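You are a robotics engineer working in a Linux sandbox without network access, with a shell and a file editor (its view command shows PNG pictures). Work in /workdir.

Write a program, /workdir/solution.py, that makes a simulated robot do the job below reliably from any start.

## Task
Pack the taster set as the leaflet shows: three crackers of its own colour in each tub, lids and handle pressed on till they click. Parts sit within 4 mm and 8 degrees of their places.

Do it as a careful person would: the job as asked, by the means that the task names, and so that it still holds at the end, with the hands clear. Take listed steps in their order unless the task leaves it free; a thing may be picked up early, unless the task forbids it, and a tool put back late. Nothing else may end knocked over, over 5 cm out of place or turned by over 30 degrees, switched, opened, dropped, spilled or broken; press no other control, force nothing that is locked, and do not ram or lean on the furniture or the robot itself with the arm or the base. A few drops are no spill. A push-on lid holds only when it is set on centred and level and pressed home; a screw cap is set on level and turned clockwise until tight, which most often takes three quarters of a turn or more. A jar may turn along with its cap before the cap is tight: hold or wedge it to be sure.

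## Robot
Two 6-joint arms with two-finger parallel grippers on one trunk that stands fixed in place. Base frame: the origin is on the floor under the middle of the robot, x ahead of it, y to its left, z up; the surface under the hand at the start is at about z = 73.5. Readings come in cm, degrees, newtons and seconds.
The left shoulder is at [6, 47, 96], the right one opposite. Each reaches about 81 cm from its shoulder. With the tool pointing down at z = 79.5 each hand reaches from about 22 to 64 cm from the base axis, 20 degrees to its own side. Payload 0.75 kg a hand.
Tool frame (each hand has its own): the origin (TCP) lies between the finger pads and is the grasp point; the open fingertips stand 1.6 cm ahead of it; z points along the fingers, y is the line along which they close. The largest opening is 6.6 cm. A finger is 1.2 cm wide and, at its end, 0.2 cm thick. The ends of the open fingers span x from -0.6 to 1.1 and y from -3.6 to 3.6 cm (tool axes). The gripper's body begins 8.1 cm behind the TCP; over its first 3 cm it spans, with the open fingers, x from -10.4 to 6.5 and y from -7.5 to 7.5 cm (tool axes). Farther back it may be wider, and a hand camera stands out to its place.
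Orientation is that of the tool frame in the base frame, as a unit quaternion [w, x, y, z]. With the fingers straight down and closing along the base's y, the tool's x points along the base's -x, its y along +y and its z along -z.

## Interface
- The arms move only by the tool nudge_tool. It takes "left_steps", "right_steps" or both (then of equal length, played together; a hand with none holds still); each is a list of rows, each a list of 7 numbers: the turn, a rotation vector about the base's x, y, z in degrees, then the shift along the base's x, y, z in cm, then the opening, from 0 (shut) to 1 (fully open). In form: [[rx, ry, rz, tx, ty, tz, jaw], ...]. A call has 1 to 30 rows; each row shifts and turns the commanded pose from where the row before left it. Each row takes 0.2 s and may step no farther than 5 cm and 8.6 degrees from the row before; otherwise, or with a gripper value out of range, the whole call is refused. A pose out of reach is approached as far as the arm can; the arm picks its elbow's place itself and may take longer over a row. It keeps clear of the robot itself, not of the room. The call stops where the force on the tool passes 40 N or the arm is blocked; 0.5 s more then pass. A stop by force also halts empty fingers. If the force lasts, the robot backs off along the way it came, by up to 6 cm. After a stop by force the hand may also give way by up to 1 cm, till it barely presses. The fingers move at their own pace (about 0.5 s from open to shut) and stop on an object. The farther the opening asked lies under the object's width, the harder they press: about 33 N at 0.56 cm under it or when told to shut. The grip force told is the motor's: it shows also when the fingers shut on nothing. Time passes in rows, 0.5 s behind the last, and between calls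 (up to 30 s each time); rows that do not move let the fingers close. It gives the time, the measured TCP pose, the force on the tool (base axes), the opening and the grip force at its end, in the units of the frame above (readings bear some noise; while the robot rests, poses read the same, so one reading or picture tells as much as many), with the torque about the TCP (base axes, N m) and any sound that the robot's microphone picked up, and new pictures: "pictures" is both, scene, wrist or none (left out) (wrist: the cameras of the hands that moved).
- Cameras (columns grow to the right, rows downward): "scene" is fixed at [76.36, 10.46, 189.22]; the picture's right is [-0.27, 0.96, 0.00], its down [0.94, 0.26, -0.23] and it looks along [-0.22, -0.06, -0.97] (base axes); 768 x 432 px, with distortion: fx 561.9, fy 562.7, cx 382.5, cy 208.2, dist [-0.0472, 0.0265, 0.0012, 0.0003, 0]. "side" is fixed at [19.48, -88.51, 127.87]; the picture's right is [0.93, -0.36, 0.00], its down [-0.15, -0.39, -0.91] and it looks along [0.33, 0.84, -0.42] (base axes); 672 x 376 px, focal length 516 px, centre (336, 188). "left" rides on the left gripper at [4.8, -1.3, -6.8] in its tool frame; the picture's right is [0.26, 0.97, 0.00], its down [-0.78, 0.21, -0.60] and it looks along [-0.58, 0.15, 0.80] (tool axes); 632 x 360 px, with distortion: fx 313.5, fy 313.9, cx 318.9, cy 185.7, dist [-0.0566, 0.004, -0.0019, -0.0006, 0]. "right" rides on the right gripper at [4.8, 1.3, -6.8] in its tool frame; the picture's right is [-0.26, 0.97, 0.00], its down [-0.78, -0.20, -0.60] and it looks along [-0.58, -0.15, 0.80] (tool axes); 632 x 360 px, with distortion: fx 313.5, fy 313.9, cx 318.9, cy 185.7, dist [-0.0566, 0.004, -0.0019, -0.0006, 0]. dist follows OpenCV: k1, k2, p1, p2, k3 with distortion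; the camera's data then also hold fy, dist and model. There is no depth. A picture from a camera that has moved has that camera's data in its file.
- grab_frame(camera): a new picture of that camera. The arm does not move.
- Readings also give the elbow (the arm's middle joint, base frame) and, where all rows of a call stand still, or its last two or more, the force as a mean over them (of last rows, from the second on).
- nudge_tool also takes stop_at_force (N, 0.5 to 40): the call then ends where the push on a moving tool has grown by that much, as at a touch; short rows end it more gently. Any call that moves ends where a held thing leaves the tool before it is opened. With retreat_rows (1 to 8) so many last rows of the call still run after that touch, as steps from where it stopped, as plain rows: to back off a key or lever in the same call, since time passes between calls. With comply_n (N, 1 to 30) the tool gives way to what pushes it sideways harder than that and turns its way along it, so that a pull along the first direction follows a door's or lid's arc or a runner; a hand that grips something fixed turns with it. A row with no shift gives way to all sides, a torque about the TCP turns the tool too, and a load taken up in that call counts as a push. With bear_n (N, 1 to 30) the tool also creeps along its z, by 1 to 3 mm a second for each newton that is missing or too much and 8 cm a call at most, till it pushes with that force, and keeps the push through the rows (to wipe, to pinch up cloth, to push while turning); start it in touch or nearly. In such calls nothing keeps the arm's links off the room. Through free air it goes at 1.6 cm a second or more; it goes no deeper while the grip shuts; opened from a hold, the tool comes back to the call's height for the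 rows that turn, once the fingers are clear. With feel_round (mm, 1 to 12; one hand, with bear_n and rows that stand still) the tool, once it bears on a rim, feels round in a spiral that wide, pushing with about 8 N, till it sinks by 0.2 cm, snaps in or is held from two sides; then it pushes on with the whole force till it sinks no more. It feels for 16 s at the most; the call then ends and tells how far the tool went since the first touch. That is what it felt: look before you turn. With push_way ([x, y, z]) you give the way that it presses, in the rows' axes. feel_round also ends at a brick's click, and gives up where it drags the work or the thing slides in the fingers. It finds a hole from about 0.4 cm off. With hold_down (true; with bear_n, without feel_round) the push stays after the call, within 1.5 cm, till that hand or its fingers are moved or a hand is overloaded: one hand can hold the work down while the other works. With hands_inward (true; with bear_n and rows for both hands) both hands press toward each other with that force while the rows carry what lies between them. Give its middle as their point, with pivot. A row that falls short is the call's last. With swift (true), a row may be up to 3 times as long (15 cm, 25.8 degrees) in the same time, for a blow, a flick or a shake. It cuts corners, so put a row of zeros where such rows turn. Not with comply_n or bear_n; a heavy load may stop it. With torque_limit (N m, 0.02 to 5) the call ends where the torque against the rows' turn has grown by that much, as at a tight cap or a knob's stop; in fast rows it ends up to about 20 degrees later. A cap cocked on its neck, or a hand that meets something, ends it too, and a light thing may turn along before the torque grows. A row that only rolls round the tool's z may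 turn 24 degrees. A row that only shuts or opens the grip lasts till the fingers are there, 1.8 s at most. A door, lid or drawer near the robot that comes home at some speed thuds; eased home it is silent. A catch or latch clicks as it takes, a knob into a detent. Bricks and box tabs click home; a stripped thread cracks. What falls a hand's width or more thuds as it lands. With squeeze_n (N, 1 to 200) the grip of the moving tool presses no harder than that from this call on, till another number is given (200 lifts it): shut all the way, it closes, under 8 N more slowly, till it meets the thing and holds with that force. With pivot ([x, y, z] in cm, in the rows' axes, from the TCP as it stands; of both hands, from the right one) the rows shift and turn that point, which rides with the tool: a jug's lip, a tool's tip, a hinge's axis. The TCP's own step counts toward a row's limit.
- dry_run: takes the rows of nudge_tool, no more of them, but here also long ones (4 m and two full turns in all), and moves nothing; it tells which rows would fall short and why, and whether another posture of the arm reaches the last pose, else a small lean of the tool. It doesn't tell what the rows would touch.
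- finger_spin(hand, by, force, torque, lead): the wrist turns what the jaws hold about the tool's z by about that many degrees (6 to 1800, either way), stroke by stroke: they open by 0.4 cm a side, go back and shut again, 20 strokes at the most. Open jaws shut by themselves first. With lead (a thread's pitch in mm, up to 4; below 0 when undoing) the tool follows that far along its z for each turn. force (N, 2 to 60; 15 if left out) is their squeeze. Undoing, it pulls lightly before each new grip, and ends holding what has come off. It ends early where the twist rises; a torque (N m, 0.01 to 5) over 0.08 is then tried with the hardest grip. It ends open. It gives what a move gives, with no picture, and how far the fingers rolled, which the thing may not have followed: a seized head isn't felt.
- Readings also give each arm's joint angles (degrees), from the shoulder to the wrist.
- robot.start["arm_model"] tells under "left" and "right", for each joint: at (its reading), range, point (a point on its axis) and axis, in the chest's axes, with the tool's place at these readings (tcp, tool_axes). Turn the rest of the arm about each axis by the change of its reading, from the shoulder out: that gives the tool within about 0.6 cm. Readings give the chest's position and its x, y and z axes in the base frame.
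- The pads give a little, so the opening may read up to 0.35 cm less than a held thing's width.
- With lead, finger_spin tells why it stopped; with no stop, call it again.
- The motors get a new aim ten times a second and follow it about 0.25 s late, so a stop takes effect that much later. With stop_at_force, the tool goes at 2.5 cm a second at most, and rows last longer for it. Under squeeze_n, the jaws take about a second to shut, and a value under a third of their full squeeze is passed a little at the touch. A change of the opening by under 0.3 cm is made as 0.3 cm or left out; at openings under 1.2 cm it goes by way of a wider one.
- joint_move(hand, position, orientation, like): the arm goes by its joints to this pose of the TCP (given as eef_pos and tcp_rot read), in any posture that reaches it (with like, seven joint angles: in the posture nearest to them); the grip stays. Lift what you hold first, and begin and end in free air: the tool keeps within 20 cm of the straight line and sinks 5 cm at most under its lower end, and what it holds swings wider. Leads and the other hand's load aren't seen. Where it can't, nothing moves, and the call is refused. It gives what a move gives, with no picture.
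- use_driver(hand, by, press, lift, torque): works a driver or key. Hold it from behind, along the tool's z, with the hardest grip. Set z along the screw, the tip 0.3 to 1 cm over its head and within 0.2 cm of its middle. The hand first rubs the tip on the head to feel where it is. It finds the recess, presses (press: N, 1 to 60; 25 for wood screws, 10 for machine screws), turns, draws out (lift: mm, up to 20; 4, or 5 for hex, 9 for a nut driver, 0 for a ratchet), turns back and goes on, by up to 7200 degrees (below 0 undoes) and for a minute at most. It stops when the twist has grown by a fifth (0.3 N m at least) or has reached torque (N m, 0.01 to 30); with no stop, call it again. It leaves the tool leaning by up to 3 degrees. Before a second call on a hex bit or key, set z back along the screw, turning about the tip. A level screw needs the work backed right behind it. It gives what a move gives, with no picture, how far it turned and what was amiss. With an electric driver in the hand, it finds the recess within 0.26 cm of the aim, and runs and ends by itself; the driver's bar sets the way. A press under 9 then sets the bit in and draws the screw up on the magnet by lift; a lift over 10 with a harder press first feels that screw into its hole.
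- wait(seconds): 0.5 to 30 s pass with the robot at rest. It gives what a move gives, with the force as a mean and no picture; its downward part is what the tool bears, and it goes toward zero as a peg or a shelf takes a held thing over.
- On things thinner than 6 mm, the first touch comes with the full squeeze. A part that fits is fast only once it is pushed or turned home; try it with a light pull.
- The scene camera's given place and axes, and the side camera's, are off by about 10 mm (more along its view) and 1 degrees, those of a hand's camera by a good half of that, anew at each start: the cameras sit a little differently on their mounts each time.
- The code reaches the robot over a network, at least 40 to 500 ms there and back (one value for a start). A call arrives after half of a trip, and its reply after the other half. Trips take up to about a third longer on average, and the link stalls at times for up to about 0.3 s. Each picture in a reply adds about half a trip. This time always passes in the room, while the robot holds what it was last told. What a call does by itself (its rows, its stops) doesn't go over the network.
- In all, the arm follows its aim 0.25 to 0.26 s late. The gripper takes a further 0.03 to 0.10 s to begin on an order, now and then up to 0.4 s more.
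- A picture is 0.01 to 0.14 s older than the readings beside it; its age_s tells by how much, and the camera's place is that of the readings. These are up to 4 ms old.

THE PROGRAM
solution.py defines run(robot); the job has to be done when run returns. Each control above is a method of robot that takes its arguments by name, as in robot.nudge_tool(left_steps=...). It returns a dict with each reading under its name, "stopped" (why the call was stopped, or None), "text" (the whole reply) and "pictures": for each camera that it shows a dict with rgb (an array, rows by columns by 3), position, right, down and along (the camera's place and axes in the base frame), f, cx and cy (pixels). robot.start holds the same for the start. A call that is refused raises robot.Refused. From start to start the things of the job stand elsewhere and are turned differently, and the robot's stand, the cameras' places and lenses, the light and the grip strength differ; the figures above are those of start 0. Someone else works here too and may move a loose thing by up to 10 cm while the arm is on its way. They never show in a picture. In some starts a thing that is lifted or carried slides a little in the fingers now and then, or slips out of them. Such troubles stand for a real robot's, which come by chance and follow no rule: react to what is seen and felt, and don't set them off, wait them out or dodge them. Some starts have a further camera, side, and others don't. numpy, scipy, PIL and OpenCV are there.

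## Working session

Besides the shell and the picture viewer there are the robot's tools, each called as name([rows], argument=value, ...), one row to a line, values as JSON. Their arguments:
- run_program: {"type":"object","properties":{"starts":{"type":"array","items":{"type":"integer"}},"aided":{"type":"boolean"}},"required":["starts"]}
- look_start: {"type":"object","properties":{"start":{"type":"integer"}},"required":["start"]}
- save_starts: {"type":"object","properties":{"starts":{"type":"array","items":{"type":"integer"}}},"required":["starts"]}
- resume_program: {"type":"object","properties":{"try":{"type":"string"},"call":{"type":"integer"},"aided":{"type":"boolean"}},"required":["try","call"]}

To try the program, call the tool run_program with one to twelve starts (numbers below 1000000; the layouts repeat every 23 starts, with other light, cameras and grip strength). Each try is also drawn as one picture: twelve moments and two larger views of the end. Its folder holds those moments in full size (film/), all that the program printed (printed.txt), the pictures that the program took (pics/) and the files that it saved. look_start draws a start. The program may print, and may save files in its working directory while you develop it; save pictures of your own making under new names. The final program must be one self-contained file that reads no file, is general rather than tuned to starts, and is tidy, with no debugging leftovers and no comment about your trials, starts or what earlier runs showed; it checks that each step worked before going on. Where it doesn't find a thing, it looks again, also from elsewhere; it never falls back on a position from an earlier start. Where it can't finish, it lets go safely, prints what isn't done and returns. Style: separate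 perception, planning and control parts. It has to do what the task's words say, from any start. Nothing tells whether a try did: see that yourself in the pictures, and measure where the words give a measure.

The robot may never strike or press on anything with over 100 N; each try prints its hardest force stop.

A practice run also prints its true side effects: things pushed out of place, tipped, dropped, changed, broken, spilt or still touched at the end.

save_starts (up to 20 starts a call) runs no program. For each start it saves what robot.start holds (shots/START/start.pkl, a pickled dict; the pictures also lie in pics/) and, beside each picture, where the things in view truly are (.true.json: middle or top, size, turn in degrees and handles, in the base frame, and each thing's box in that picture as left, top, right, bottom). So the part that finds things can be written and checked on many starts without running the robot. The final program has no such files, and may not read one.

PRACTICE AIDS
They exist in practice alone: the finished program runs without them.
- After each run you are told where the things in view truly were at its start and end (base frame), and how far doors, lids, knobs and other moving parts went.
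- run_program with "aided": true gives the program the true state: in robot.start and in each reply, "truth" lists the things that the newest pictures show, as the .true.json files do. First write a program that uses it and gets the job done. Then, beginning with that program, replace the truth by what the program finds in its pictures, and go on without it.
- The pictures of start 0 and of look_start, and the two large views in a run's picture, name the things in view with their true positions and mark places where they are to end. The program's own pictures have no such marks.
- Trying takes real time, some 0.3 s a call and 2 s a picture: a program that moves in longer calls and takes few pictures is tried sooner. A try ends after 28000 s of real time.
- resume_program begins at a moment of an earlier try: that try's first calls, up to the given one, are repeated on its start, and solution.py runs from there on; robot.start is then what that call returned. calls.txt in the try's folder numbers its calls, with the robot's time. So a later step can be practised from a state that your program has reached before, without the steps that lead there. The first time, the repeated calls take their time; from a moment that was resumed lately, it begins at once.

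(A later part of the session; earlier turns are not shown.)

```bash
cd /workdir && sed -n 1,400p src/20_perception.py
```

```text
# ======================================================================================
# Perception: pictures, edge fits, calibration and finding the parts
# ======================================================================================

HUES = {"green": (85, 155), "orange": (13, 31), "red": (-9, 12), "pink": (-50, -10), "wood": (22, 44),
        "table": (65, 200)}
TINTS = {"green": (-0.75, 0.45, -0.5), "orange": (0.75, -0.05, -0.7), "red": (0.8, -0.5, -0.3),
         "pink": (0.65, -0.75, 0.1), "dark": (-0.58, -0.58, -0.58), "clear": (0.55, 0.3, 0.75),
         "green band": (-0.77, 0.1, -0.63), "orange band": (0.2, -0.4, -0.89), "red band": (0.25, -0.77, -0.58)}


def sample(image, pixels):
    """Bilinear samples of an image at an array of (column, row) pairs."""
    pixels = np.asarray(pixels, np.float32)
    grid = pixels.reshape(-1, pixels.shape[-2], 2)
    out = cv2.remap(image, grid[..., 0], grid[..., 1], cv2.INTER_LINEAR, borderMode=cv2.BORDER_REPLICATE)
    return out.reshape(pixels.shape[:-1] + image.shape[2:])


def told_camera(picture):
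    """The camera's pose as the robot tells it."""
    u, _, vt = np.linalg.svd(np.array([picture["right"], picture["down"], picture["along"]], float).T)
    return pose(picture["position"], u @ vt)


class View:
    """A picture with its lens, the camera's pose and a map of what the robot itself hides."""

    def __init__(self, picture, frame):
        self.rgb = np.asarray(picture["rgb"], np.float32)
        self.height, self.width = self.rgb.shape[:2]
        self.focal = np.array([picture["f"], picture.get("fy", picture["f"])])
        self.centre = np.array([picture["cx"], picture["cy"]])
        self.lens = np.array(picture.get("dist", np.zeros(5)), float)
        self.frame = frame
        self.hue, self.saturation, self.value = cv2.split(
            cv2.cvtColor(cv2.GaussianBlur(self.rgb, (0, 0), 0.8) / 255, cv2.COLOR_RGB2HSV))
        self.hue[self.hue > 240] -= 360
        self.hidden = np.zeros(self.value.shape, np.uint8)

    @property
    def eye(self):
        return self.frame[:3, 3]

    def pixels(self, local):
        """Where points given in the camera's own axes show in the picture."""
        depth = np.maximum(local[..., 2], 1e-2)
        x, y = local[..., 0] / depth, local[..., 1] / depth
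        k1, k2, p1, p2, k3 = self.lens
        r2 = np.minimum(x * x + y * y, 3.0)
        gain = 1 + r2 * (k1 + r2 * (k2 + r2 * k3))
        return np.stack([x * gain + 2 * p1 * x * y + p2 * (r2 + 2 * x * x),
                         y * gain + p1 * (r2 + 2 * y * y) + 2 * p2 * x * y], -1) * self.focal + self.centre

    def project(self, points):
        return self.pixels((np.asarray(points) - self.eye) @ self.frame[:3, :3])

    def within(self, pixels, margin=0):
        return np.all((pixels > margin) & (pixels < [self.width - 1 - margin, self.height - 1 - margin]), -1)

    def clear(self, pixels):
        return self.within(pixels) & (sample(self.hidden, pixels) == 0)

    def purity(self, colour):
        """The saturation where the picture has a colour, and zero elsewhere."""
        low, high = HUES[colour]
        return self.saturation * ((self.hue > low) & (self.hue < high) & (self.value > 0.1))

    def coloured(self, colour, least=0.36):
        return (self.purity(colour) > least).astype(np.float32)

    def hide_robot(self, breadth):
        """Marks black patches at least `breadth` pixels across as hidden."""
        black = ((self.value < 0.27) & (self.saturation * self.value < 0.06)).astype(np.uint8)
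        self.hidden |= cv2.morphologyEx(black, cv2.MORPH_OPEN, np.ones((breadth, breadth), np.uint8))

    def hide(self, points):
        """Marks what lies behind a solid with these corners as hidden."""
        hull = cv2.convexHull(np.round(self.project(points)).astype(np.int32))
        cv2.fillConvexPoly(self.hidden, hull, 1)


class WristView(View):
    """A hand camera's picture; its pose follows the arm's calibration."""

    def __init__(self, reply, model):
        super().__init__(reply["pictures"][model.side], None)
        self.model = model
        self.q = read_joints(reply, model.side)
        self.opening = reply[model.side + "_gripper_width"]
        self.refresh()
        for side in (-1, 1):
            tip = np.array([TIP_FRONT, self.opening / 2, TIP_Z])
            outer, back = tip + [0, TIP_THICKNESS, 0], tip + [TIP_BACK - TIP_FRONT, 0, 0]
            corners = np.array([outer + 6 * OUTER_EDGE, outer + 3 * OUTER_EDGE, outer, tip, back,
                                back + 3 * INNER_EDGE, back + 6.5 * INNER_EDGE]) * [1, side, 1]
            outline = self.project(apply(self.tool, corners))
            below = [[outline[-1, 0], 2000], [outline[0, 0] + side * 600, 2000], outline[0] + [side * 600, 0]]
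            cv2.fillPoly(self.hidden, [np.round(np.vstack([outline, below])).astype(np.int32)], 1)
        self.hidden = cv2.dilate(self.hidden, np.ones((5, 5), np.uint8))

    def refresh(self):
        self.tool = self.model.true_pose(self.q)
        self.frame = self.tool @ self.model.mount


# ---- Fitting a part's edges to pictures ----

class Edges:
    """Points along edges of a part, in its own frame.

    `tint` is the way the colour changes on crossing the edge toward `inside`; without it any
    change counts.  With `width` the points lie on a line of that width and tint instead.  A
    `shaded` part is told from what is behind it by its colour alone, however dark that is.
    """

    def __init__(self, points, tangents, keep=slice(None), tint=None, inside=(0, 0, 0), width=0.0, shaded=False):
        self.points, self.tangents = points[keep], tangents[keep]
        self.inside = np.broadcast_to(np.asarray(inside, float), points.shape)[keep]
        self.tint, self.width, self.shaded = tint, width, shaded


def circle(radius, z, count, x=0.0):
    angle = (np.arange(count) + 0.5) * 2 * np.pi / count
    out = np.c_[np.cos(angle), np.sin(angle), np.zeros(count)]
    return radius * out + [x, 0, z], np.cross(UP, out)


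def segment(start, end, count):
    start, end = np.asarray(start, float), np.asarray(end, float)
    return start + np.outer((np.arange(count) + 0.5) / count, end - start), np.tile(unit(end - start), (count, 1))


def joined(pieces):
    return tuple(np.vstack(part) for part in zip(*pieces))


def faces_eye(points, tangents, eye):
    """Whether the upright wall under a counter-clockwise edge is turned toward the eye."""
    return np.sum((eye - points) * np.cross(tangents, UP), 1) > 0


def behind_wall(points, eye, x, inner, outer, low, high):
    """Whether an upright tube at (x, 0) lies between each point and the eye."""
    rays = eye - points
    along = (np.linspace(low, high, 12) - points[:, 2:]) / rays[:, 2:]
    radius = np.hypot(points[:, :1] + along * rays[:, :1] - x, points[:, 1:2] + along * rays[:, 1:2])
    ahead = along > 1e-3
    return (np.where(ahead, radius, np.inf).min(1) < outer) & (np.where(ahead, radius, -np.inf).max(1) > inner)


def find_edges(view, frame, edges, reach):
    """Looks across each edge point, `reach` pixels either way.

    Returns the points that were found, their pixels, the normals there and their weights, and the
    number of points that were open to view.
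    """
    nothing = np.zeros((0, 3)), np.zeros((0, 2)), np.zeros((0, 2)), np.zeros(0), 0
    if not len(edges.points):
        return nothing
    world = apply(frame, edges.points)
    pixels = view.project(world)
    tangent = unit(view.project(apply(frame, edges.points + 0.01 * edges.tangents)) - pixels)
    normal = tangent[:, ::-1] * [-1, 1]
    inward = view.project(apply(frame, edges.points + 0.02 * (edges.inside - edges.points))) - pixels
    normal *= np.where(np.sum(normal * inward, 1) < 0, -1, 1)[:, None]
    ends = pixels[:, None] + np.linspace(-1, 1, 5)[:, None] * normal[:, None] * min(reach, 6)
    seen = view.clear(ends).all(1)
    if not seen.any():
        return nothing
    points, pixels, tangent, normal = edges.points[seen], pixels[seen], tangent[seen], normal[seen]

    flank = 3
    if edges.width:
        flank += int(round(edges.width * view.focal[0] / np.linalg.norm(world.mean(0) - view.eye))) + 1
    offsets = np.arange(-2 * reach - flank, 2 * reach + flank + 1) / 2
    line = pixels[:, None] + offsets[:, None] * normal[:, None]
    image = view.rgb
    if edges.shaded:
        solid = cv2.morphologyEx(view.purity(edges.tint), cv2.MORPH_CLOSE, np.ones((5, 5), np.uint8))
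        image = np.clip(solid, 0.3, 0.65)[..., None] * np.float32(TINTS[edges.tint]) * 200
    profile = sum(sample(image, line + along * tangent[:, None]) for along in (-1, 0, 1)) / 3

    def at(shift):
        return profile[:, flank + shift:len(offsets) - flank + shift]

    if edges.width:
        middle = (at(-1) + at(0) + at(1)) / 3
        sides = np.stack([middle - at(-flank), middle - at(flank)]) @ TINTS[edges.tint]
        strength = 2 * sides.mean(0) + 2 * sides.min(0)
    else:
        change = at(2) + at(1) - at(-1) - at(-2)
        strength = np.linalg.norm(change, axis=-1) if edges.tint is None else change @ TINTS[edges.tint]
    offsets = offsets[flank:-flank]
    peak = (strength[:, 1:-1] >= strength[:, :-2]) & (strength[:, 1:-1] >= strength[:, 2:])
    best = np.argmax(peak * strength[:, 1:-1] * np.exp(-0.4 * (offsets[1:-1] / reach) ** 2), 1)
    rows = np.arange(len(points))
    before, top, after = (strength[rows, best + k] for k in range(3))
    offset = offsets[best + 1] + 0.25 * np.clip((before - after) / np.minimum(before - 2 * top + after, -1e-6), -1, 1)
    found = peak[rows, best] & (top > 12)
    return (points[found], (pixels + offset[:, None] * normal)[found], normal[found],
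            np.clip(top[found] / 50, 0, 1), len(points))


class Fit:
    """A fitted pose, what the edges alone tell of it, and how many edge points agree with it."""

    def __init__(self, frame, information, agreeing, open_to_view):
        self.frame, self.information, self.agreeing = frame, information, agreeing
        self.share = agreeing / max(open_to_view, 1)

    def good(self, points, share):
        return self.agreeing >= points and self.share >= share


FREE = np.r_[[3.0] * 3, [0.2] * 3]
UPRIGHT = np.array([3.0, 3.0, 0.2, 1e-5, 1e-5, 0.2])


def fit_edges(views, guess, outline, spread, reaches=(8, 5, 3, 2)):
    """Moves a part from `guess` till its edges match the views.

    `outline(eye)` lists the edges seen from a point of the part's frame; `spread` says how far
    the guess may be off in each of the six ways.
    """
    frame, prior = guess, np.diag(1 / np.square(spread))
    for reach in reaches:
        marks = [(view, *find_edges(view, frame, edges, reach))
                 for view in views for edges in outline(apply(inverse(frame), view.eye))]
        open_to_view = sum(mark[-1] for mark in marks)
        marks = [mark for mark in marks if len(mark[1])]
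        if not marks:
            return Fit(frame, np.zeros((6, 6)), 0, open_to_view)
        weight = np.concatenate([mark[4] for mark in marks])

        def misses(candidate):
            return np.concatenate([np.sum((view.project(apply(candidate, points)) - pixels) * normals, 1)
                                   for view, points, pixels, normals, _, _ in marks])

        miss = misses(frame)
        slope = np.stack([(misses(nudged(frame, step)) - miss) / 1e-4 for step in np.eye(6) * 1e-4], 1)
        off, step = difference(frame, guess), np.zeros(6)
        for scale in np.geomspace(reach, max(reach / 5, 0.5), 8):
            robust = weight / (1 + ((miss + slope @ step) / scale) ** 2)
            information = (slope.T * robust) @ slope / max(reach / 2, 1.0) ** 2
            pull = (slope.T * robust) @ miss / max(reach / 2, 1.0) ** 2
            step = -np.linalg.solve(information + prior, pull + prior @ off)
        frame = nudged(frame, step)
    return Fit(frame, information, int(np.sum(np.abs(misses(frame)) < 0.6 * reaches[-1])), open_to_view)


def finger_edges(opening):
    pieces = []
    for side in (-1, 1):
        flip = np.array([1, side, 1])
        front = np.array([TIP_FRONT, opening / 2 + 0.015, TIP_Z])
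        back, outer = front + [TIP_BACK - TIP_FRONT, 0, 0], front + [0, TIP_THICKNESS, 0]
        lines = ((outer + 0.15 * OUTER_EDGE, outer + 4 * OUTER_EDGE, 30),
                 (0.85 * front + 0.15 * back, 0.15 * front + 0.85 * back, 10),
                 (back + 0.15 * INNER_EDGE, back + 5 * INNER_EDGE, 30))
        pieces.append(Edges(*joined(segment(a * flip, b * flip, n) for a, b, n in lines), tint="dark",
                            inside=(0, side * (opening / 2 + 0.5), -0.5)))
    return pieces


def carrier_edges(eye, filled=()):
    """The carrier's edges in sight of the eye, with tubs standing in the `filled` sockets."""
    length, width, top = PLATE
    corners = [(-length, -width), (length, -width), (length, width), (-length, width)]
    pieces = []
    for k in range(4):
        points, tangents = segment(corners[k] + (top,), corners[(k + 1) % 4] + (top,), (50, 16)[k % 2])
        patched = (k == 0) & (np.abs((points[:, 0] + 3.6) % 7.2 - 3.6) < 2.2) & (np.abs(points[:, 0]) < 10)
        keep = ~patched & ~faces_eye(points, tangents, eye)
        pieces.append((points[keep], tangents[keep]))
    rim = joined(pieces)
    pieces = []
    for colour, x in SOCKET_X.items():
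        pieces += [circle(RING_OUTER, RING_TOP, 32, x), segment((x - 2, -3.18, top), (x + 2, -3.18, top), 10)]
        pieces += [segment((x + end, -3.2, top), (x + end, -4.1, top), 4) for end in (-2.01, 2.01)]
        if colour not in filled:
            pieces += [circle(RING_INNER, RING_TOP, 32, x), circle(DISC_RADIUS, top, 40, x)]
    for x in (-BOSS_X, BOSS_X):
        pieces += [circle(BOSS_OUTER, BOSS_TOP, 12, x), circle(BOSS_INNER, BOSS_TOP, 10, x)]

    def in_sight(points):
        hidden = np.zeros(len(points), bool)
        for colour, x in SOCKET_X.items():
            hidden |= behind_wall(points, eye, x, RING_INNER - 0.1, RING_OUTER + 0.1, top, RING_TOP - 0.01)
            if colour in filled:
                hidden |= behind_wall(points, eye, x, 0, TUB_RADIUS + 0.2, RING_TOP, TUB_HEIGHT + 1.2)
        for x in (-BOSS_X, BOSS_X):
            hidden |= behind_wall(points, eye, x, 0, BOSS_OUTER + 0.1, top, BOSS_TOP - 0.01)
        return ~hidden

    details = joined(pieces)
    return [Edges(*rim, in_sight(rim[0]), "pink"), Edges(*details, in_sight(details[0]))]


def lid_edges(eye, colour):
    """The lid's outline: of each of its two rims, the part that lies beyond the other."""
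    pieces = []
    for radius, z, way in ((LID_RADIUS - 0.035, LID_HEIGHT, 1), (LID_RADIUS, 0, -1)):
        points, tangents = circle(radius, z, 72)
        keep = faces_eye(points, tangents, eye) != (way * (eye[2] - z) > 0)
        pieces.append((points[keep], tangents[keep]))
    return [Edges(*joined(pieces), tint=colour, inside=(0, 0, LID_HEIGHT / 2))]


def tub_edges(eye, colour):
    """The bright rim and both edges of the band, which also shows through the wall."""
    pieces = [Edges(*circle(*TUB_RIM, 72), tint="clear", width=0.12)]
    for (radius, z), way in zip(TUB_BAND, (1, -1)):
        points, tangents = circle(radius, z, 60)
        breadth = np.sum(unit(eye - points) * np.cross(tangents, UP), 1)
        pieces.append(Edges(points, tangents, np.abs(breadth) > 0.15, colour + " band", points + way * UP))
    return pieces


def cracker_edges(eye, colour):
    points = np.vstack([circle(radius, z, 48)[0] for radius, z in CRACKER_PROFILE])
    middle = UP * CRACKER_HEIGHT / 2
    ray = unit(middle - eye)
    across = unit(np.cross(ray, [0.6, 0.8, 0]))
    outward = circle(1, 0, 40)[0][:, :2] @ [across, np.cross(ray, across)]
    flat = (points - eye) / ((points - eye) @ ray)[:, None]
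    return [Edges(points[np.argmax(flat @ outward.T, 0)], np.cross(ray, outward), tint=colour, inside=middle, shaded=True)]


def handle_edges(eye, sunk=0.0):
    """The handle's outline, without the lowest `sunk` cm of its legs."""
    length, half_width, half_height = HANDLE_GRIP
    angle = (np.arange(8) + 0.5) * np.pi / 16
    x, z = BOSS_X - HANDLE_BEND, HANDLE_HEIGHT - HANDLE_BEND
    pieces = []
    for end in (-1, 1):
        pieces += [segment((end * BOSS_X, 0, sunk + 0.5), (end * BOSS_X, 0, z), 24),
                   segment((end * x, 0, HANDLE_HEIGHT), (end * (length + 0.5), 0, HANDLE_HEIGHT), 12),
                   (np.c_[end * (x + HANDLE_BEND * np.cos(angle)), 0 * angle, z + HANDLE_BEND * np.sin(angle)],
                    np.c_[-end * np.sin(angle), 0 * angle, np.cos(angle)])]
    middle, tangents = joined(pieces)
    across = unit(np.cross(tangents, eye - middle)) * HANDLE_RADIUS
    pieces = [Edges(middle + way * across, tangents, tint="pink", inside=middle) for way in (-1, 1)]
    middle, tangents = segment((0.4 - length, 0, HANDLE_HEIGHT), (length - 0.4, 0, HANDLE_HEIGHT), 20)
    across = unit(np.cross(tangents, eye - middle))
    corner = np.sign(across) * [0, half_width - GRIP_CORNER, half_height - GRIP_CORNER] + GRIP_CORNER * across
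    return pieces + [Edges(middle + way * corner, tangents, tint="pink", inside=middle) for way in (-1, 1)]


def stand_edges(eye):
    length, width, top = STAND
    corners = [(-length, -width, top), (length, -width, top), (length, width, top), (-length, width, top)]
    points, tangents = joined(segment(corners[k], corners[(k + 1) % 4], (40, 10)[k % 2]) for k in range(4))
    points[faces_eye(points, tangents, eye), 2] = 0.16
    return [Edges(points, tangents, tint="orange", inside=(0, 0, top / 2))]


# ---- Calibration ----

def find_mount(reply, side):
    """The hand camera's pose in the tool's frame, from the outlines of the open fingers."""
    picture = reply["pictures"][side]
    told = inverse(forward(side, read_joints(reply, side))) @ told_camera(picture)
    view = View(picture, told)
    edges = finger_edges(reply[side + "_gripper_width"])
    dark = cv2.GaussianBlur((view.value < 0.28).astype(np.float32), (0, 0), 3)
    shifts = np.array(list(itertools.product(np.arange(-1.8, 1.81, 0.2), repeat=3)))
    score = 0
    for finger in edges:
        inward = unit(np.cross(finger.tangents, finger.points - view.eye)) * 0.15
        inward *= np.sign(np.sum(inward * (finger.inside - finger.points), 1))[:, None]
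        for way in (1, -1):
            score = score + way * sample(dark, view.project(finger.points + way * inward + shifts[:, None])).sum(1)
    view.frame = shifted(told, -shifts[np.argmax(score)])
    fit = fit_edges([view], np.eye(4), lambda eye: edges, np.r_[[0.6] * 3, [0.6 * DEG] * 3], (12, 8, 4, 2, 2))
    return inverse(fit.frame) @ view.frame if fit.good(70, 0.6) else None


class Calibration:
    """Learns the arms' joint offsets and flex from pictures of the carrier lying on the table."""

    OFFSET_SPREAD = np.array([1.0, 1.0, 1.0, 2.5, 2.5, 2.5]) * DEG
    FLEX_SPREAD = np.array([1e-3, 0.04, 0.08, 0.35, 0.3, 1e-3]) * DEG
    WOBBLE = np.r_[[0.03] * 3, [0.1 * DEG] * 3]

    def __init__(self, models):
        self.models = models
        self.places = []
        self.sightings = []

    @property
    def carrier(self):
        return standing(*self.places[-1])

    def add(self, view, fit):
        """Takes in a sighting.  One that is farther off than the arm can be wrong is of a new place."""
        doubt = 1.0 if sum(sighting[0] is view.model for sighting in self.sightings) > 2 else 3.5
        if (not self.places or gap(fit.frame, self.carrier) > 1.5 * doubt
```

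```bash
cd /workdir && sed -n 400,780p src/20_perception.py
```

```text
        if (not self.places or gap(fit.frame, self.carrier) > 1.5 * doubt
                or abs(wrap(heading(fit.frame) - heading(self.carrier))) > 3.5 * DEG * doubt):
            self.places.append(np.r_[fit.frame[:2, 3], heading(fit.frame)])
        covariance = np.linalg.inv(fit.information / 6 + np.diag(1 / FREE ** 2)) + np.diag(self.WOBBLE ** 2)
        self.sightings.append((view.model, view.q, inverse(view.frame) @ fit.frame, len(self.places) - 1,
                               np.linalg.cholesky(np.linalg.inv(covariance)).T))
        self.solve()

    def solve(self):
        models = list(self.models.values())

        def misses(x):
            for model, values in zip(models, x[:24].reshape(2, 12)):
                model.offsets = values[:6] * self.OFFSET_SPREAD
                model.flex = values[6:] * self.FLEX_SPREAD
            places = [standing(*place) for place in x[24:].reshape(-1, 3)]
            return np.concatenate([x[:24]] + [
                weights @ difference(model.true_pose(q) @ model.mount @ seen, places[place])
                for model, q, seen, place, weights in self.sightings])

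        x = np.concatenate([np.r_[model.offsets / self.OFFSET_SPREAD, model.flex / self.FLEX_SPREAD]
                            for model in models] + self.places)
        for _ in range(2):
            miss = misses(x)
            slope = np.stack([(misses(x + step) - miss) / 1e-5 for step in np.eye(len(x)) * 1e-5], 1)
            weight = np.ones(len(miss))
            for _ in range(8):
                step = -np.linalg.solve((slope.T * weight) @ slope + 1e-6 * np.eye(len(x)), (slope.T * weight) @ miss)
                weight[24:] = 1 / np.hypot(1, (miss + slope @ step)[24:] / 2)
            x = x + step
        self.places = list(x[24:].reshape(-1, 3))
        return misses(x)[24:].reshape(-1, 6)


# ---- Searching the table ----

WORK_AREA = (np.array([18.0, -62.0]), np.array([84.0, 62.0]))
FARTHEST = 77.0


def around(frame, distance):
    return frame[:2, 3] - distance, frame[:2, 3] + distance


class TableMap:
    """Views laid flat onto a level plane, as a grid of cells over an area and a border round it."""

    def __init__(self, views, z, area, border, cell):
        self.views, self.cell = views, cell
        x, y = np.meshgrid(*(np.arange(low - border, high + border, cell) for low, high in zip(*area)), indexing="ij")
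        self.points = np.stack([x, y, np.full(x.shape, z)], -1)
        self.inside = np.all((self.points[..., :2] > area[0]) & (self.points[..., :2] < area[1]), -1)
        self.pixels = [view.project(self.points) for view in views]
        self.weights = []
        for view, pixels in zip(views, self.pixels):
            distance = np.linalg.norm(self.points - view.eye, axis=-1)
            self.weights.append((view.clear(pixels) & (view.eye[2] - z > 0.2 * distance)) / distance ** 4)
        self.seen = (sum(self.weights) > 0).astype(np.float32)

    def share(self, colour, least=0.36):
        """How much of each cell shows a colour, with the nearer views counting more."""
        shown = sum(sample(view.coloured(colour, least), pixels) * weight
                    for view, pixels, weight in zip(self.views, self.pixels, self.weights))
        return (shown / (sum(self.weights) + 1e-20)).astype(np.float32)

    def banded(self, colour):
        """How much more of a colour each cell shows than the places above and below it."""
        total, weights = 0, 1e-20
        for view, pixels, weight in zip(self.views, self.pixels, self.weights):
            vivid = np.clip((view.purity(colour) - 0.2) / 0.3, 0, 1)
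            beside = np.maximum(*(sample(vivid, view.project(self.points + UP * rise)) for rise in (-1.3, 1.3)))
            weight = weight * np.minimum(1 - unit(self.points - view.eye)[..., 2] ** 2, 0.4) ** 2
            total, weights = total + weight * np.maximum(sample(vivid, pixels) - beside, 0), weights + weight
        return (total / weights).astype(np.float32)

    def stencil(self, radius, yaw=0.0):
        """How far each cell of a square lies from its middle, along and across a heading."""
        steps = np.arange(-np.ceil(radius / self.cell), np.ceil(radius / self.cell) + 1) * self.cell
        x, y = np.meshgrid(steps, steps, indexing="ij")
        return x * np.cos(yaw) + y * np.sin(yaw), y * np.cos(yaw) - x * np.sin(yaw)

    def mean(self, layer, stencil):
        """The mean of a layer under a stencil, for every cell; it fades where little was seen."""
        stencil = (stencil / stencil.sum()).astype(np.float32)
        total, seen = (cv2.filter2D(image, -1, stencil, borderType=cv2.BORDER_CONSTANT) for image in (layer, self.seen))
        return total / np.maximum(seen, 0.65)

    def best(self, score, yaw=0.0):
        cell = np.unravel_index(np.argmax(np.where(self.inside, score, -9)), score.shape)
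        return float(score[cell]), standing(*self.points[cell][:2], yaw)


def first(pair):
    return pair[0]


def any_of(results):
    """The first of some results that is not None."""
    return next((result for result in results if result is not None), None)


def search_carrier(views, area, last=None):
    """The score (up to 1) and pose of the best match for the carrier, headed much like `last` if given."""
    headings = np.arange(0, 360, 4) * DEG if last is None else heading(last) + np.arange(-48, 49, 4) * DEG
    flat = TableMap(views, TABLE + PLATE[2], area, 16, 0.4)
    pink = flat.share("pink", 0.28)
    discs = {colour: flat.mean(flat.share(colour) - 0.5 * pink, np.hypot(*flat.stencil(1.6)) < 1.6) for colour in COLOURS}
    matches = []
    for yaw in headings:
        along, across = flat.stencil(15.5, yaw)
        beyond = np.maximum(np.abs(along) - PLATE[0], np.abs(across) - PLATE[1])
        sockets = np.min([np.hypot(along - x, across) for x in SOCKET_X.values()], 0) < RING_INNER
        score = 0.75 * (flat.mean(pink, (beyond < 0) & ~sockets) - flat.mean(pink, (beyond > 0.4) & (beyond < 2)))
        for colour, x in SOCKET_X.items():
            cells = np.round(np.array([np.cos(yaw), np.sin(yaw)]) * x / flat.cell).astype(int)
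            score += np.roll(discs[colour], -cells, (0, 1)) / 12
        matches.append(flat.best(score, yaw))
    return max(matches, key=first)


def search_stand(views, area):
    """The score and pose of the best match for the handle's stand; its x points to the left."""
    flat = TableMap(views, TABLE + STAND[2], area, 16, 0.4)
    wood = flat.share("wood")
    matches = []
    for yaw in np.arange(0, 180, 4) * DEG:
        along, across = flat.stencil(15.5, yaw)
        beyond = np.maximum(np.abs(along) - STAND[0], np.abs(across) - STAND[1])
        matches.append(flat.best(flat.mean(wood, beyond < 0) - flat.mean(wood, (beyond > 0.4) & (beyond < 2)), yaw))
    return max(matches, key=first)


# A round part shows its colour at a height, between two radii, and none of it beyond a third.
Look = namedtuple("Look", "height inner outer blank least_score edges reaches")
LOOKS = {"tub": Look(5.55, 2.2, 2.75, 3.8, 0.05, tub_edges, (16, 10, 6, 3, 2)),
         "lid": Look(0.8, 0.0, 2.6, 3.8, 0.55, lid_edges, (16, 10, 6, 3, 2)),
         "cracker": Look(1.2, 0.0, 1.3, 2.2, 0.45, cracker_edges, (14, 10, 7, 5))}
HANDLE_REACHES = (16, 10, 6, 3, 2)


class Part:
    """A thing on the table; `frame` is where it was last seen."""

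    def __init__(self, kind, colour):
        self.kind, self.colour, self.frame = kind, colour, None
        self.shape = np.array(SHAPES[kind])
        self.radius, self.height = self.shape[:, 1:].max(0)
        self.packed, self.failures = False, 0

    def __str__(self):
        return f"{self.colour} {self.kind}"

    def fit(self, views, guess, spread):
        if self.kind == "handle":
            return fit_edges(views, guess, handle_edges, spread, HANDLE_REACHES)
        look = LOOKS[self.kind]
        return fit_edges(views, guess, partial(look.edges, colour=self.colour), spread, look.reaches)

    def corners(self):
        """Points round the part's outside, in its own frame."""
        return np.vstack([circle(radius, z, 12, x)[0] for x, radius, top in self.shape for z in (0, top / 2, top)])


def search_parts(views, kind, colour, area):
    """Poses of what looks like a part of this kind and colour, the best match first."""
    look = LOOKS[kind]
    flat = TableMap(views, TABLE + look.height, area, 5, 0.25)
    layer = flat.banded(colour) if kind == "tub" else flat.share(colour)
    radius = np.hypot(*flat.stencil(look.blank + 0.7))
    score = flat.mean(layer, (radius >= look.inner) & (radius < look.outer))
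    score -= 1.5 * flat.mean(layer, (radius > look.blank) & (radius < look.blank + 0.7))
    if look.inner:
        score -= flat.mean(layer, radius < 1.2)
    score = cv2.GaussianBlur(score, (0, 0), 0.8)
    matches = []
    while len(matches) < 8 and flat.best(score)[0] > look.least_score:
        matches.append(flat.best(score)[1])
        score[np.linalg.norm(flat.points[..., :2] - matches[-1][:2, 3], axis=-1) < look.blank + 0.5] = -9
    return matches


def floor_under(view, frame):
    """The height of what a cracker lies on, told by the colour round it: table, carrier or tray."""
    ring = view.project(apply(standing(*frame[:2, 3]), circle(2.3, 0.4, 24)[0]))
    ring = ring[view.clear(ring)]
    if len(ring):
        for colour, least, z in (("table", 0.05, TABLE), ("pink", 0.28, TABLE + PLATE[2])):
            if sample(view.coloured(colour, least), ring).mean() > 0.5:
                return z
    return TRAY_FLOOR


def confirm(views, part, guess):
    """The exact pose of a part that stands near the guess, if one of the nearest views shows it."""
    middle = apply(guess, circle(part.radius, part.height, 12)[0])
    showing = [view for view in views if view.clear(view.project(middle)).mean() > 0.4]
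    for view in sorted(showing, key=lambda view: np.linalg.norm(view.eye - guess[:3, 3]))[:3]:
        spread = UPRIGHT
        if part.kind == "cracker":
            guess, spread = standing(*guess[:2, 3], z=floor_under(view, guess)), np.r_[1, 1, 0.06, 1e-5, 1e-5, 1e-5]
        fit = part.fit([view], guess, spread)
        if fit.good(50 if part.kind == "tub" else 18, 0.55) and gap(fit.frame, guess) < 2.5:
            return fit.frame
    return None


def locate_carrier(view, guess, filled):
    """The carrier's fit in a view, if it lies within about a hand's width of the guess.

    Its rounded edges look soft from close by, so fewer of them need agree if it is just where it was.
    """
    edges = partial(carrier_edges, filled=filled)
    fit = fit_edges([view], guess, edges, np.r_[[0.5] * 3, [1.5 * DEG] * 3])
    if not fit.good(40, 0.8):
        match = search_carrier([view], around(guess, 13), guess if filled else None)[1]
        fit = max(fit, fit_edges([view], match, edges, FREE, (12, 8, 5, 3, 2, 2)), key=lambda fit: fit.share)
    return fit if fit.good(40, 0.42 if gap(fit.frame, guess) < 0.5 else 0.65) else None


def locate_held(views, part, tool, held):
    """A part's pose in the frame of the tool that holds it; it may have slid or turned since `held`."""
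    if part.kind == "cracker":
        fit = part.fit(views, tool @ held, np.r_[0.5, 0.5, 0.08, [3 * DEG] * 3])
        return inverse(tool) @ fit.frame if fit.good(8, 0.6) else held
    shift, twist, points, sure = {"tub": (1.0, 8, 30, 0.75), "lid": (1.0, 3, 30, 0.75), "handle": (0.6, 2, 60, 0.65)}[part.kind]
    spread = np.r_[[shift] * 3, [twist * DEG] * 3]
    fit = part.fit(views, tool @ held, spread)
    if not fit.good(points, sure):
        pad = pose((PAD_X, 0, TIP_Z - 0.5))
        slips = [pad @ pose((x, 0, z), about_y(angle * DEG)) @ inverse(pad)
                 for x, z, angle in itertools.product((0, -0.7, 0.7), (0, 0.7), range(-42, 43, 7))]
        other = max((part.fit(views, tool @ slip @ held, spread) for slip in slips), key=lambda fit: fit.agreeing)
        if other.agreeing > 1.15 * fit.agreeing:
            fit = other
    return inverse(tool) @ fit.frame if fit.good(points, 0.5) else None


def locate_seated(view, tub, socket):
    """The pose of a tub that stands in its socket, where it has a little play."""
    fit = tub.fit([view], socket, np.r_[0.4, 0.4, 0.06, [0.7 * DEG] * 3])
    return fit.frame if fit.good(40, 0.55) and gap(fit.frame, socket) < 0.9 else None


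def locate_on_tub(view, lid, tub):
    """The pose of a lid that lies on a tub standing at `tub`, be it askew."""
    fit = lid.fit([view], tub @ LID_ON_TUB, np.r_[0.5, 0.5, 0.15, [2 * DEG] * 3])
    top = view.project(apply(fit.frame, np.vstack([circle(radius, LID_HEIGHT, 16)[0] for radius in (0.8, 1.6, 2.4)])))
    top = top[view.clear(top)]
    covered = len(top) > 16 and sample(view.coloured(lid.colour), top).mean() > 0.6
    return fit.frame if covered and fit.good(20, 0.45) and gap(fit.frame, tub) < 1.5 else None


def locate_standing_handle(views, guess, sunk):
    """The pose of the handle, whose legs stand `sunk` deep in holes."""
    fit = fit_edges(views, guess, partial(handle_edges, sunk=sunk), UPRIGHT, HANDLE_REACHES)
    return fit.frame if fit.good(60, 0.55) else None


def locate_over_carrier(views, tools, bench, held):
    """The carrier's pose, and the handle's in the tool that held it while the views were taken.

    Each camera is first set right by the carrier, so that the two agree far better than either
    agrees with the arms.
    """
    edges = partial(carrier_edges, filled=COLOURS)
    fit = fit_edges(views, bench.carrier.frame, edges, np.r_[0.5, 0.5, 0.03, 1e-4, 1e-4, 0.02])
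    if not fit.good(100, 0.65):
        return None, None
    for view, tool in zip(views, tools):
        own = fit_edges([view], fit.frame, edges, np.r_[[0.08] * 3, [0.15 * DEG] * 3], (4, 3, 2))
        view.frame = inverse(tool) @ fit.frame @ inverse(own.frame) @ view.frame
    return fit.frame, locate_held(views, bench.handle, np.eye(4), held)


class Bench:
    """What is known of the things on the table."""

    def __init__(self):
        self.carrier, self.handle, self.stand = Part("carrier", "pink"), Part("handle", "pink"), Part("stand", "wood")
        self.tubs = {colour: Part("tub", colour) for colour in COLOURS}
        self.lids = {colour: Part("lid", colour) for colour in COLOURS}
        self.crackers = [Part("cracker", colour) for _ in range(3) for colour in COLOURS]
        self.clutter = None

    @property
    def parts(self):
        return [*self.tubs.values(), *self.crackers, *self.lids.values()]

    @property
    def things(self):
        return [thing for thing in (self.carrier, self.handle, self.stand, *self.parts) if thing.frame is not None]

    @property
    def loose(self):
        return [part for part in self.parts if part.frame is not None and not part.packed]

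    @property
    def complete(self):
        """Whether the place of every thing is known."""
        return self.stand.frame is not None and all(part.frame is not None for part in self.parts)

    @property
    def filled(self):
        return [colour for colour, tub in self.tubs.items() if tub.packed]

    def socket(self, colour):
        return self.carrier.frame @ pose((SOCKET_X[colour], 0, PLATE[2]))

    def moving_with(self, thing):
        """A thing and, if it is the carrier, all that is packed in it."""
        return [other for other in self.things if other is thing or other.packed and thing is self.carrier]

    def move(self, thing, frame):
        for other in self.moving_with(thing):
            if other is not thing:
                other.frame = frame @ inverse(thing.frame) @ other.frame
        thing.frame = frame

    def could_be(self, part, frame):
        """Whether a match is in reach, and not a piece of the carrier, the stand, the leaflet or another part."""
        if min(gap(frame, pose(shoulder)) for shoulder in SHOULDER.values()) > FARTHEST:
            return False
        x, y, _ = np.abs(apply(inverse(self.carrier.frame), frame[:3, 3]))
        if part.kind == "cracker":
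            taken = min(np.hypot(x - at, y) for at in SOCKET_X.values()) < RING_OUTER + 0.6
        else:
            taken = x < PLATE[0] and y < PLATE[1]
        if self.stand.frame is not None:
            along, ahead, _ = apply(inverse(self.stand.frame), frame[:3, 3])
            taken |= abs(along) < STAND[0] and ahead < STAND[1]
        return not taken and all(other is part or gap(other.frame, frame) > other.radius + 1 for other in self.loose)

    def pick_out(self, views, part, matches):
        """The pose of the first match that turns out to be the part."""
        return any_of(confirm(views, part, match) for match in matches if self.could_be(part, match))

    def find_again(self, view, part):
        """The pose of a loose part in a close view, at or round its last place."""
        if part.kind == "lid" and part.frame[2, 3] > TABLE + TUB_HEIGHT / 2:
            return locate_on_tub(view, part, self.tubs[part.colour].frame)
        matches = search_parts([view], part.kind, part.colour, around(part.frame, 12))
        return self.pick_out([view], part, sorted(matches, key=partial(gap, part.frame)) + [part.frame])

    def check_sockets(self, views):
        """Notes which tubs stand in their sockets.  Gives the poses of the lids that lie loose on them."""
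        laid = {}
        for colour in COLOURS:
            tub, lid, socket = self.tubs[colour], self.lids[colour], self.socket(colour)
            if tub.packed and not lid.packed:
                laid[lid] = any_of(locate_on_tub(view, lid, socket) for view in views)
            if laid.get(lid) is None and not lid.packed:
                tub.frame = any_of(locate_seated(view, tub, socket) for view in views)
                tub.packed = tub.frame is not None
        return {lid: frame for lid, frame in laid.items() if frame is not None}

    def take_stock(self, views, known):
        """Enters the loose things, from `known` poses or the views, and maps what else covers the table."""
        score, stand = search_stand(views, WORK_AREA)
        if score > 0.5:
            self.stand.frame = stand
            if self.handle.frame is None:
                self.handle.frame = raised(stand, HANDLE_IN_STAND)
        for part in self.parts:
            if not part.packed:
                part.frame = known.get(part)
        missing = [part for part in self.parts if part.frame is None]
        matches = {key: search_parts(views, *key, WORK_AREA) for key in {(part.kind, part.colour) for part in missing}}
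        for part in sorted(missing, key=lambda part: -part.radius):
            part.frame = self.pick_out(views, part, matches[part.kind, part.colour])
        for view in views:
            view.hide_robot(17)
        flat = TableMap(views, TABLE + 0.3, WORK_AREA, 0, 1.5)
        cells = flat.points[(flat.share("table", 0.05) < 0.35) & (flat.seen > 0)]
        keep = (np.abs(apply(inverse(self.carrier.frame), cells))[:, :2] - PLATE[:2]).max(1) > 3
        for part in self.parts:
            if part.frame is not None and part.kind != "cracker":
                keep &= np.linalg.norm(cells[:, :2] - part.frame[:2, 3], axis=1) > part.radius + part.height + 1
        self.clutter = cells[keep]
```

```bash
cd /workdir && cat dev/mk.py dev/job.py dev/harness.py dev/ed.py dev/u6.py dev/u7.py dev/cp.py
```

```text
"""mk.py EXPERIMENT|job [RUN[_START] CALL]"""
import sys,glob,pickle,py_compile
a=sys.argv[1:]; parts=sorted(glob.glob('/workdir/src/*.py'))
s=''.join(open(f).read() for f in parts)
if a[0]!='final':
    s+=open('/workdir/dev/xbase.py').read()+open(f'/workdir/dev/{a[0]}.py').read()
    st,fr='',0
    if len(a)>1:
        r=a[1].split('_'); d=sorted(glob.glob('/workdir/runs/%03d_start%s'%(int(r[0]),r[1] if len(r)>1 else '*')))[0]; fr=int(a[2])
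        N=pickle.load(open(d+'/notes.pkl','rb'))[0]; c={i:k['data'] for i,t,k in N if t=='checkpoint'}
        if fr not in c: sys.exit(f'checkpoints: {list(c)}')
        st=c[fr]
    s+=f'\n_STATE={st!r}\n_FROM={fr}\n'+open('/workdir/dev/harness.py').read()
open('/workdir/solution.py','w').write(s); py_compile.compile('/workdir/solution.py',doraise=True)

def _wrap(owner,name,after=None,before=None):
    f=owner[name] if isinstance(owner,dict) else owner.__dict__[name]; static=isinstance(f,staticmethod); f=f.__func__ if static else f
    def g(*a,**k):
        s=before(*a,**k) if before else None
        r=f(*a,**k)
        if after: after(r,s,*a,**k)
        return r
    if isinstance(owner,dict): owner[name]=g
    else: setattr(owner,name,staticmethod(g) if static else g)
G_=globals(); FITS=[]
def _fit(r,s,views,guess,outline,spread,*a):
    FITS.append(r); del FITS[:-3]
_wrap(G_,'fit_edges',_fit)
def fs(): return '(%d %.2f)'%(FITS[-1].agreeing,FITS[-1].share) if FITS else ''
def _plan(r,s,*a,**k):
    if r: print('  plan',r.side,'cost %.1f lean %.0f az %.0f>%.0f'%(r.cost,azimuth_and_lean(r.grasp)[1]/DEG,*[wrap(azimuth_and_lean(T)[0]-bearing(r.side,T[:3,3]))/DEG for T in(r.grasp,r.release)]))
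for n in('plan_transfer','plan_carrier','plan_handover'): _wrap(G_,n,_plan)
def _stock(r,s,b,views,known):
    note('stock',ids=[v.id for v in views]); T=[t for n,k,rep in LOG.log[-40:] for t in rep.get('truth') or []]; o=[]
    for p in b.parts:
        if p.packed: continue
        ts=[t for t in T if t['name']==tname(p)]
        o.append('%s %s'%(p,None if p.frame is None else (p.frame[:2,3].round(1).tolist(),round(float(min([np.linalg.norm(p.frame[:2,3]-t['centre'][:2]) for t in ts] or [-1])),1))))
    print('stock','; '.join(o),'stand',None if b.stand.frame is None else (b.stand.frame[:2,3],round(heading(b.stand.frame)/DEG)))
_wrap(Bench,'take_stock',_stock)
def _again(r,s,b,view,p):
    note('again',id=view.id,part=(p.kind,p.colour),last=p.frame,found=r); print('  find',p,None if r is None else r[:3,3]-p.frame[:3,3],fs(),terr(p,r))
_wrap(Bench,'find_again',_again)
def _held(r,s,views,p,tool,held):
    view=views[0]
    if r is not None and p.kind!='cracker': p.fit(views,tool@r,np.r_[[.1]*3,[.5*DEG]*3])
    if p.kind=='handle': note('handle',ids=[v.id for v in views],last=tool@held,found=None if r is None else tool@r)
    else: note('held',id=view.id,part=(p.kind,p.colour),last=held,found=r)
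    print('  held',None if r is None else dd(r,held),fs(),terr(p,tool@(held if r is None else r)))
    if r is not None and (np.linalg.norm(dd(r,held)[:3])>.7 or np.linalg.norm(dd(r,held)[3:])>5): print('!! SLID',p,dd(r,held))
def _ontub(r,s,view,p,tub):
    note('seated',id=view.id,part=(p.kind,p.colour),last=tub@LID_ON_TUB,found=r); print('  on tub',p,dd(FITS[-1].frame,tub@LID_ON_TUB),r is not None,fs(),terr(p,FITS[-1].frame))
_wrap(G_,'locate_on_tub',_ontub)
_wrap(G_,'locate_held',_held)
def _seated(r,s,view,p,socket):
    note('seated',id=view.id,part=(p.kind,p.colour),last=socket,found=r); print('  seated',p,dd(FITS[-1].frame,socket),r is not None,fs(),terr(p,FITS[-1].frame))
_wrap(G_,'locate_seated',_seated)
def _car(r,s,view,guess,filled):
    note('carrier',id=view.id,last=guess,filled=filled,found=r and r.frame); print('  carrier',r and dd(r.frame,guess),fs(),terr(Part('carrier','pink'),r.frame if r else guess))
_wrap(G_,'locate_carrier',_car)
def _hd(r,s,views,guess,sunk):
    note('handle',ids=[v.id for v in views],last=guess,found=r); print('  handle',r is not None,dd(FITS[-1].frame,guess),fs(),terr(Part('handle','pink'),FITS[-1].frame))
_wrap(G_,'locate_standing_handle',_hd)
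def _cal(r,s,j,side,w): h=j.hands[side]; print('calibrated',h.side,h.model.offsets/DEG,h.model.flex/DEG,'res',np.linalg.norm(j.calibration.solve(),axis=1).round(1))
_wrap(Worker,'calibrate',_cal)
def _arr(r,s,h,tool,tol,points=((0,0,0),),**k):
    note('arrive',n=len(LOG.log)-s,tol=tol)
    if len(LOG.log)-s>4: print('  arrive',len(LOG.log)-s,(apply(h.pose,points)-apply(tool,points)).ravel(),dd(h.pose,tool)[3:])
_wrap(Hand,'arrive',_arr,lambda *a,**k:len(LOG.log))
def _low(r,s,h,tool): h._low=dd(h.pose,tool)
_wrap(Hand,'lower',_low)
_wrap(Hand,'take',lambda r,s,h,t,g:print('  grip',h.width,LOG.log[-1][2][h.side+'_grasp_force'],'at',getattr(h,'_low',None)))
_press=Hand.press
def press(h,tool,point,forces):
    n=len(LOG.log)
    try: r=_press(h,tool,point,forces)
    finally:
        for _,k,rep in LOG.log[n:]: print('     press',apply(h.model.true_pose(read_joints(rep,h.side)),point)-apply(tool,point),rep[h.side+'_force'],rep.get('heard') or '')
    return r
Hand.press=press
def _go(h,o):
    h._off=None if h.load is None else (h.pose@h.held)[:3,3]
    if h.load is not None: print('  let go',h.load,h._off,'F',LOG.log[-1][2][h.side+'_force'],'w',h.opening)
_wrap(Hand,'let_go',None,_go)
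def _call(r,s,l,c,**k):
    if l.reply['stopped'] or (l.reply.get('heard') or 'snap')!='snap': print('!!',l.reply['stopped'],l.reply.get('heard'))
    for t in l.reply.get('truth') or []:
        if 'cracker' in t['name']: continue
        old=SEEN.get(t['name']); SEEN[t['name']]=t
        if old and abs(t['foot_top_z'][0]-TABLE)<.2 and abs(old['foot_top_z'][0]-TABLE)<.2 and np.hypot(*np.subtract(t['centre'],old['centre'])[:2])>.45: print('!! MOVED',t['name'],old['centre'],old['yaw'],t['centre'],t['yaw'],t['tilt'])
SEEN={}
_wrap(Link,'call',_call)
def inside(b):
    c=LOG.truth.get('pink tub carrier')
    if not c: return
    C=inverse(tframe(c))
    if abs(wrap(heading(tframe(c))-heading(b.carrier.frame)))>2: C=pose(axes=about_z(np.pi))@C
    print('  IN',[(t['name'].split()[0][0]+t['name'].split()[-1][:2],(p-[SOCKET_X.get(t['name'].split()[0],0),0,0]).round(1).tolist(),t['tilt']) for t in LOG.newest for p in [apply(C,t['centre'])] if abs(p[0])<12 and abs(p[1])<4 and t['name']!='pink tub carrier' and (t['name'].split()[0]==getattr(b,'_c',None) or not hasattr(b,'_c'))])
def run(robot):
    job=resumed(); going=True
    if job is None:
        job=Packer(robot); going=attempt("Getting ready",job.get_ready,ATTEMPTS)
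    job.link.reply=robot.start if _FROM else job.link.reply
    while going and (p:=next_part(job.bench)) is not None:
        checkpoint(job,str(p)); going=job.step(p); job.bench._c=p.colour; inside(job.bench)
    job.finish()

# ---- development harness ----
import pickle as _pk, traceback as _tb, io as _io, base64 as _b64, zlib as _zl, time as _time
np.set_printoptions(precision=2, suppress=True, linewidth=220)
class _Log:
    def __init__(s, robot):
        s._r = robot; s.start = robot.start; s.Refused = robot.Refused; s.log = [('skipped', {}, {})] * _FROM; s.truth = {}; s.newest = []; s.refused = 0
        s._add('start', {}, robot.start)
    def _add(s, name, k, r):
        for t in r.get('truth') or []:
            if 'cracker' not in t['name']: s.truth[t['name']] = t
        if r.get('truth'): s.newest = r['truth']
        for c, p in (r.get('pictures') or {}).items(): p['_id'] = (len(s.log), c)
        r = dict(r)
        r['pictures'] = {c: dict(p, rgb=cv2.imencode('.png', p['rgb'], [cv2.IMWRITE_PNG_COMPRESSION, 1])[1]) for c, p in (r.get('pictures') or {}).items()}
        s.log.append((name, k, r))
    def __getattr__(s, name):
        f = getattr(s._r, name)
        def g(**k):
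            try: r = f(**k)
            except s.Refused as e:
                s.log.append((name, k, {'refused': str(e)})); print('REFUSED', e); raise
            s._add(name, k, r); return r
        return g
_NOTES = []
def note(tag, **k): _NOTES.append((len(LOG.log) - 1, tag, k))
_print = print
_LINES = []
def print(*a, **k):
    s = '[%d] ' % (len(LOG.log) - 1) + ' '.join(map(str, a)); _LINES.append(s)
    if _LOUD: _print(s)
    elif not s.split('] ', 1)[1].startswith((' ', 'stock', 'CHECK', 'calib')): _print(s[:130] if 'Trace' not in s else s[-500:])
_LOUD = __name__ == 'sol'
_vi = View.__init__
def _vinit(s, picture, frame): _vi(s, picture, frame); s.id = picture.get('_id')
View.__init__ = _vinit
_wi = WristView.__init__
def _winit(s, reply, model):
    _wi(s, reply, model); _MODELS[model.side] = model
    note('view', id=s.id, offsets=model.offsets.copy(), flex=model.flex.copy(), mount=model.mount.copy())
WristView.__init__ = _winit
_MODELS = {}
class _P(_pk.Pickler):
    def persistent_id(s, o):
        if o is LOG: return 'robot'
        if isinstance(o, type) and o.__module__ == View.__module__: return 'class ' + o.__name__
        if isinstance(o, dict) and 'rgb' in o: return 'none'
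    def reducer_override(s, o):
        if not isinstance(o, type) and type(o).__module__ == View.__module__ and o is not LOG: return type(o).__new__, (type(o),), o.__dict__
        return NotImplemented
class _U(_pk.Unpickler):
    def persistent_load(s, p): return LOG if p == 'robot' else None if p == 'none' else globals()[p[6:]]
def checkpoint(state, tag=''):
    b = _io.BytesIO(); _P(b).dump((state, LOG.truth)); note('checkpoint', data=_b64.b64encode(_zl.compress(b.getvalue())).decode()); print('CHECKPOINT', tag)
def resumed():
    if not _STATE: return None
    state, LOG.truth = _U(_io.BytesIO(_zl.decompress(_b64.b64decode(_STATE)))).load()
    return state
_run = run
def run(robot):
    global LOG
    LOG = _Log(robot); t0 = _time.time()
    try: _run(LOG)
    except Exception: print(_tb.format_exc())
    finally:
        print('real s', round(_time.time() - t0), 'cpu', round(_time.process_time()))
        open('dbg.txt', 'w').write('\n'.join(_LINES) + '\n')
        _pk.dump(LOG.log, open('log.pkl', 'wb'))
        _pk.dump((_NOTES, {k: (m.offsets, m.flex, m.mount) for k, m in _MODELS.items()}), open('notes.pkl', 'wb'))
def sub(f,a,b):
    f={'g':'10_geometry','p':'20_perception','l':'30_planning','c':'40_control','j':'50_job'}.get(f,f); f=f if '/' in f else f'/workdir/src/{f}.py'
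    s=open(f).read(); assert s.count(a)==1,(f,a,s.count(a)); open(f,'w').write(s.replace(a,b))
def between(f,a,b,new):
    """replace from the start of a up to (not including) b"""
    f={'g':'10_geometry','p':'20_perception','l':'30_planning','c':'40_control','j':'50_job'}.get(f,f); f=f if '/' in f else f'/workdir/src/{f}.py'
    s=open(f).read(); assert s.count(a)==1,(f,a,s.count(a)); i=s.index(a); j=s.index(b,i+1) if b else len(s); open(f,'w').write(s[:i]+new+s[j:])
from nv import *
import sys
R=Run(sys.argv[1]); side=sys.argv[2]; a,b=int(sys.argv[3]),int(sys.argv[4])
k=[k for i,t,k in R.N if t=='view' and k['id'][1]==side and i<=b][-1]; m=ArmModel(side); m.offsets,m.flex,m.mount=k['offsets'],k['flex'],k['mount']
print(m.offsets/DEG,m.flex/DEG)
for i in range(a,b):
    n,kk,r=R.L[i]; T=m.true_pose(read_joints(r,side))
    print(i,n,len(kk.get(side+'_steps',[])),'tcp',T[:3,3],'az/lean',np.array(azimuth_and_lean(T))/DEG,'q',r[side+'_joint angles'],'F',r[side+'_force'],'w',r[side+'_gripper_width'],r['stopped'],r.get('heard') or '')
from nv import *
import glob,collections
for d in sorted(glob.glob('/workdir/runs/026_*')+glob.glob('/workdir/runs/031_*')):
    run=d.split('/')[-1][1:].replace('start',''); N=pickle.load(open(d+'/notes.pkl','rb'))[0]; L=load(*run.split('_'))
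    c={'left':collections.Counter(),'right':collections.Counter()}
    for i,t,k in N:
        if t=='arrive': c['left' if 'left_steps' in L[i][1] else 'right'][k['n']]+=1
    o=[]
    for s in c:
        # elbow and shoulder friction torque from force readings
        tq=[]
        for n,kk,r in L:
            if s+'_steps' in kk and 'refused' not in r:
                q=read_joints(r,s); ax,pt,T=links(s,q); F=np.array(r[s+'_force']); M=np.array(r[s+'_wrist_torque'])
                tq.append(np.cross(ax,T[:3,3]-pt)@F/100+ax@M)
        tq=np.abs(tq); o.append('%s %s fr %s'%(s[0],[c[s][n] for n in range(1,9)],np.percentile(tq,80,axis=0)))
    print(run,int(run.split('_')[1])%23,' | '.join(o))
"""state(run,call): the job at a checkpoint, under the current code"""
from rp import *
def state(run,fr):
    g,fr=build(run,fr); L=load(*run.split('_')); g['LOG']=g['_Log'](Fake(L,fr)); job=g['resumed'](); job.link.reply=g['LOG'].start
    return g,job
```

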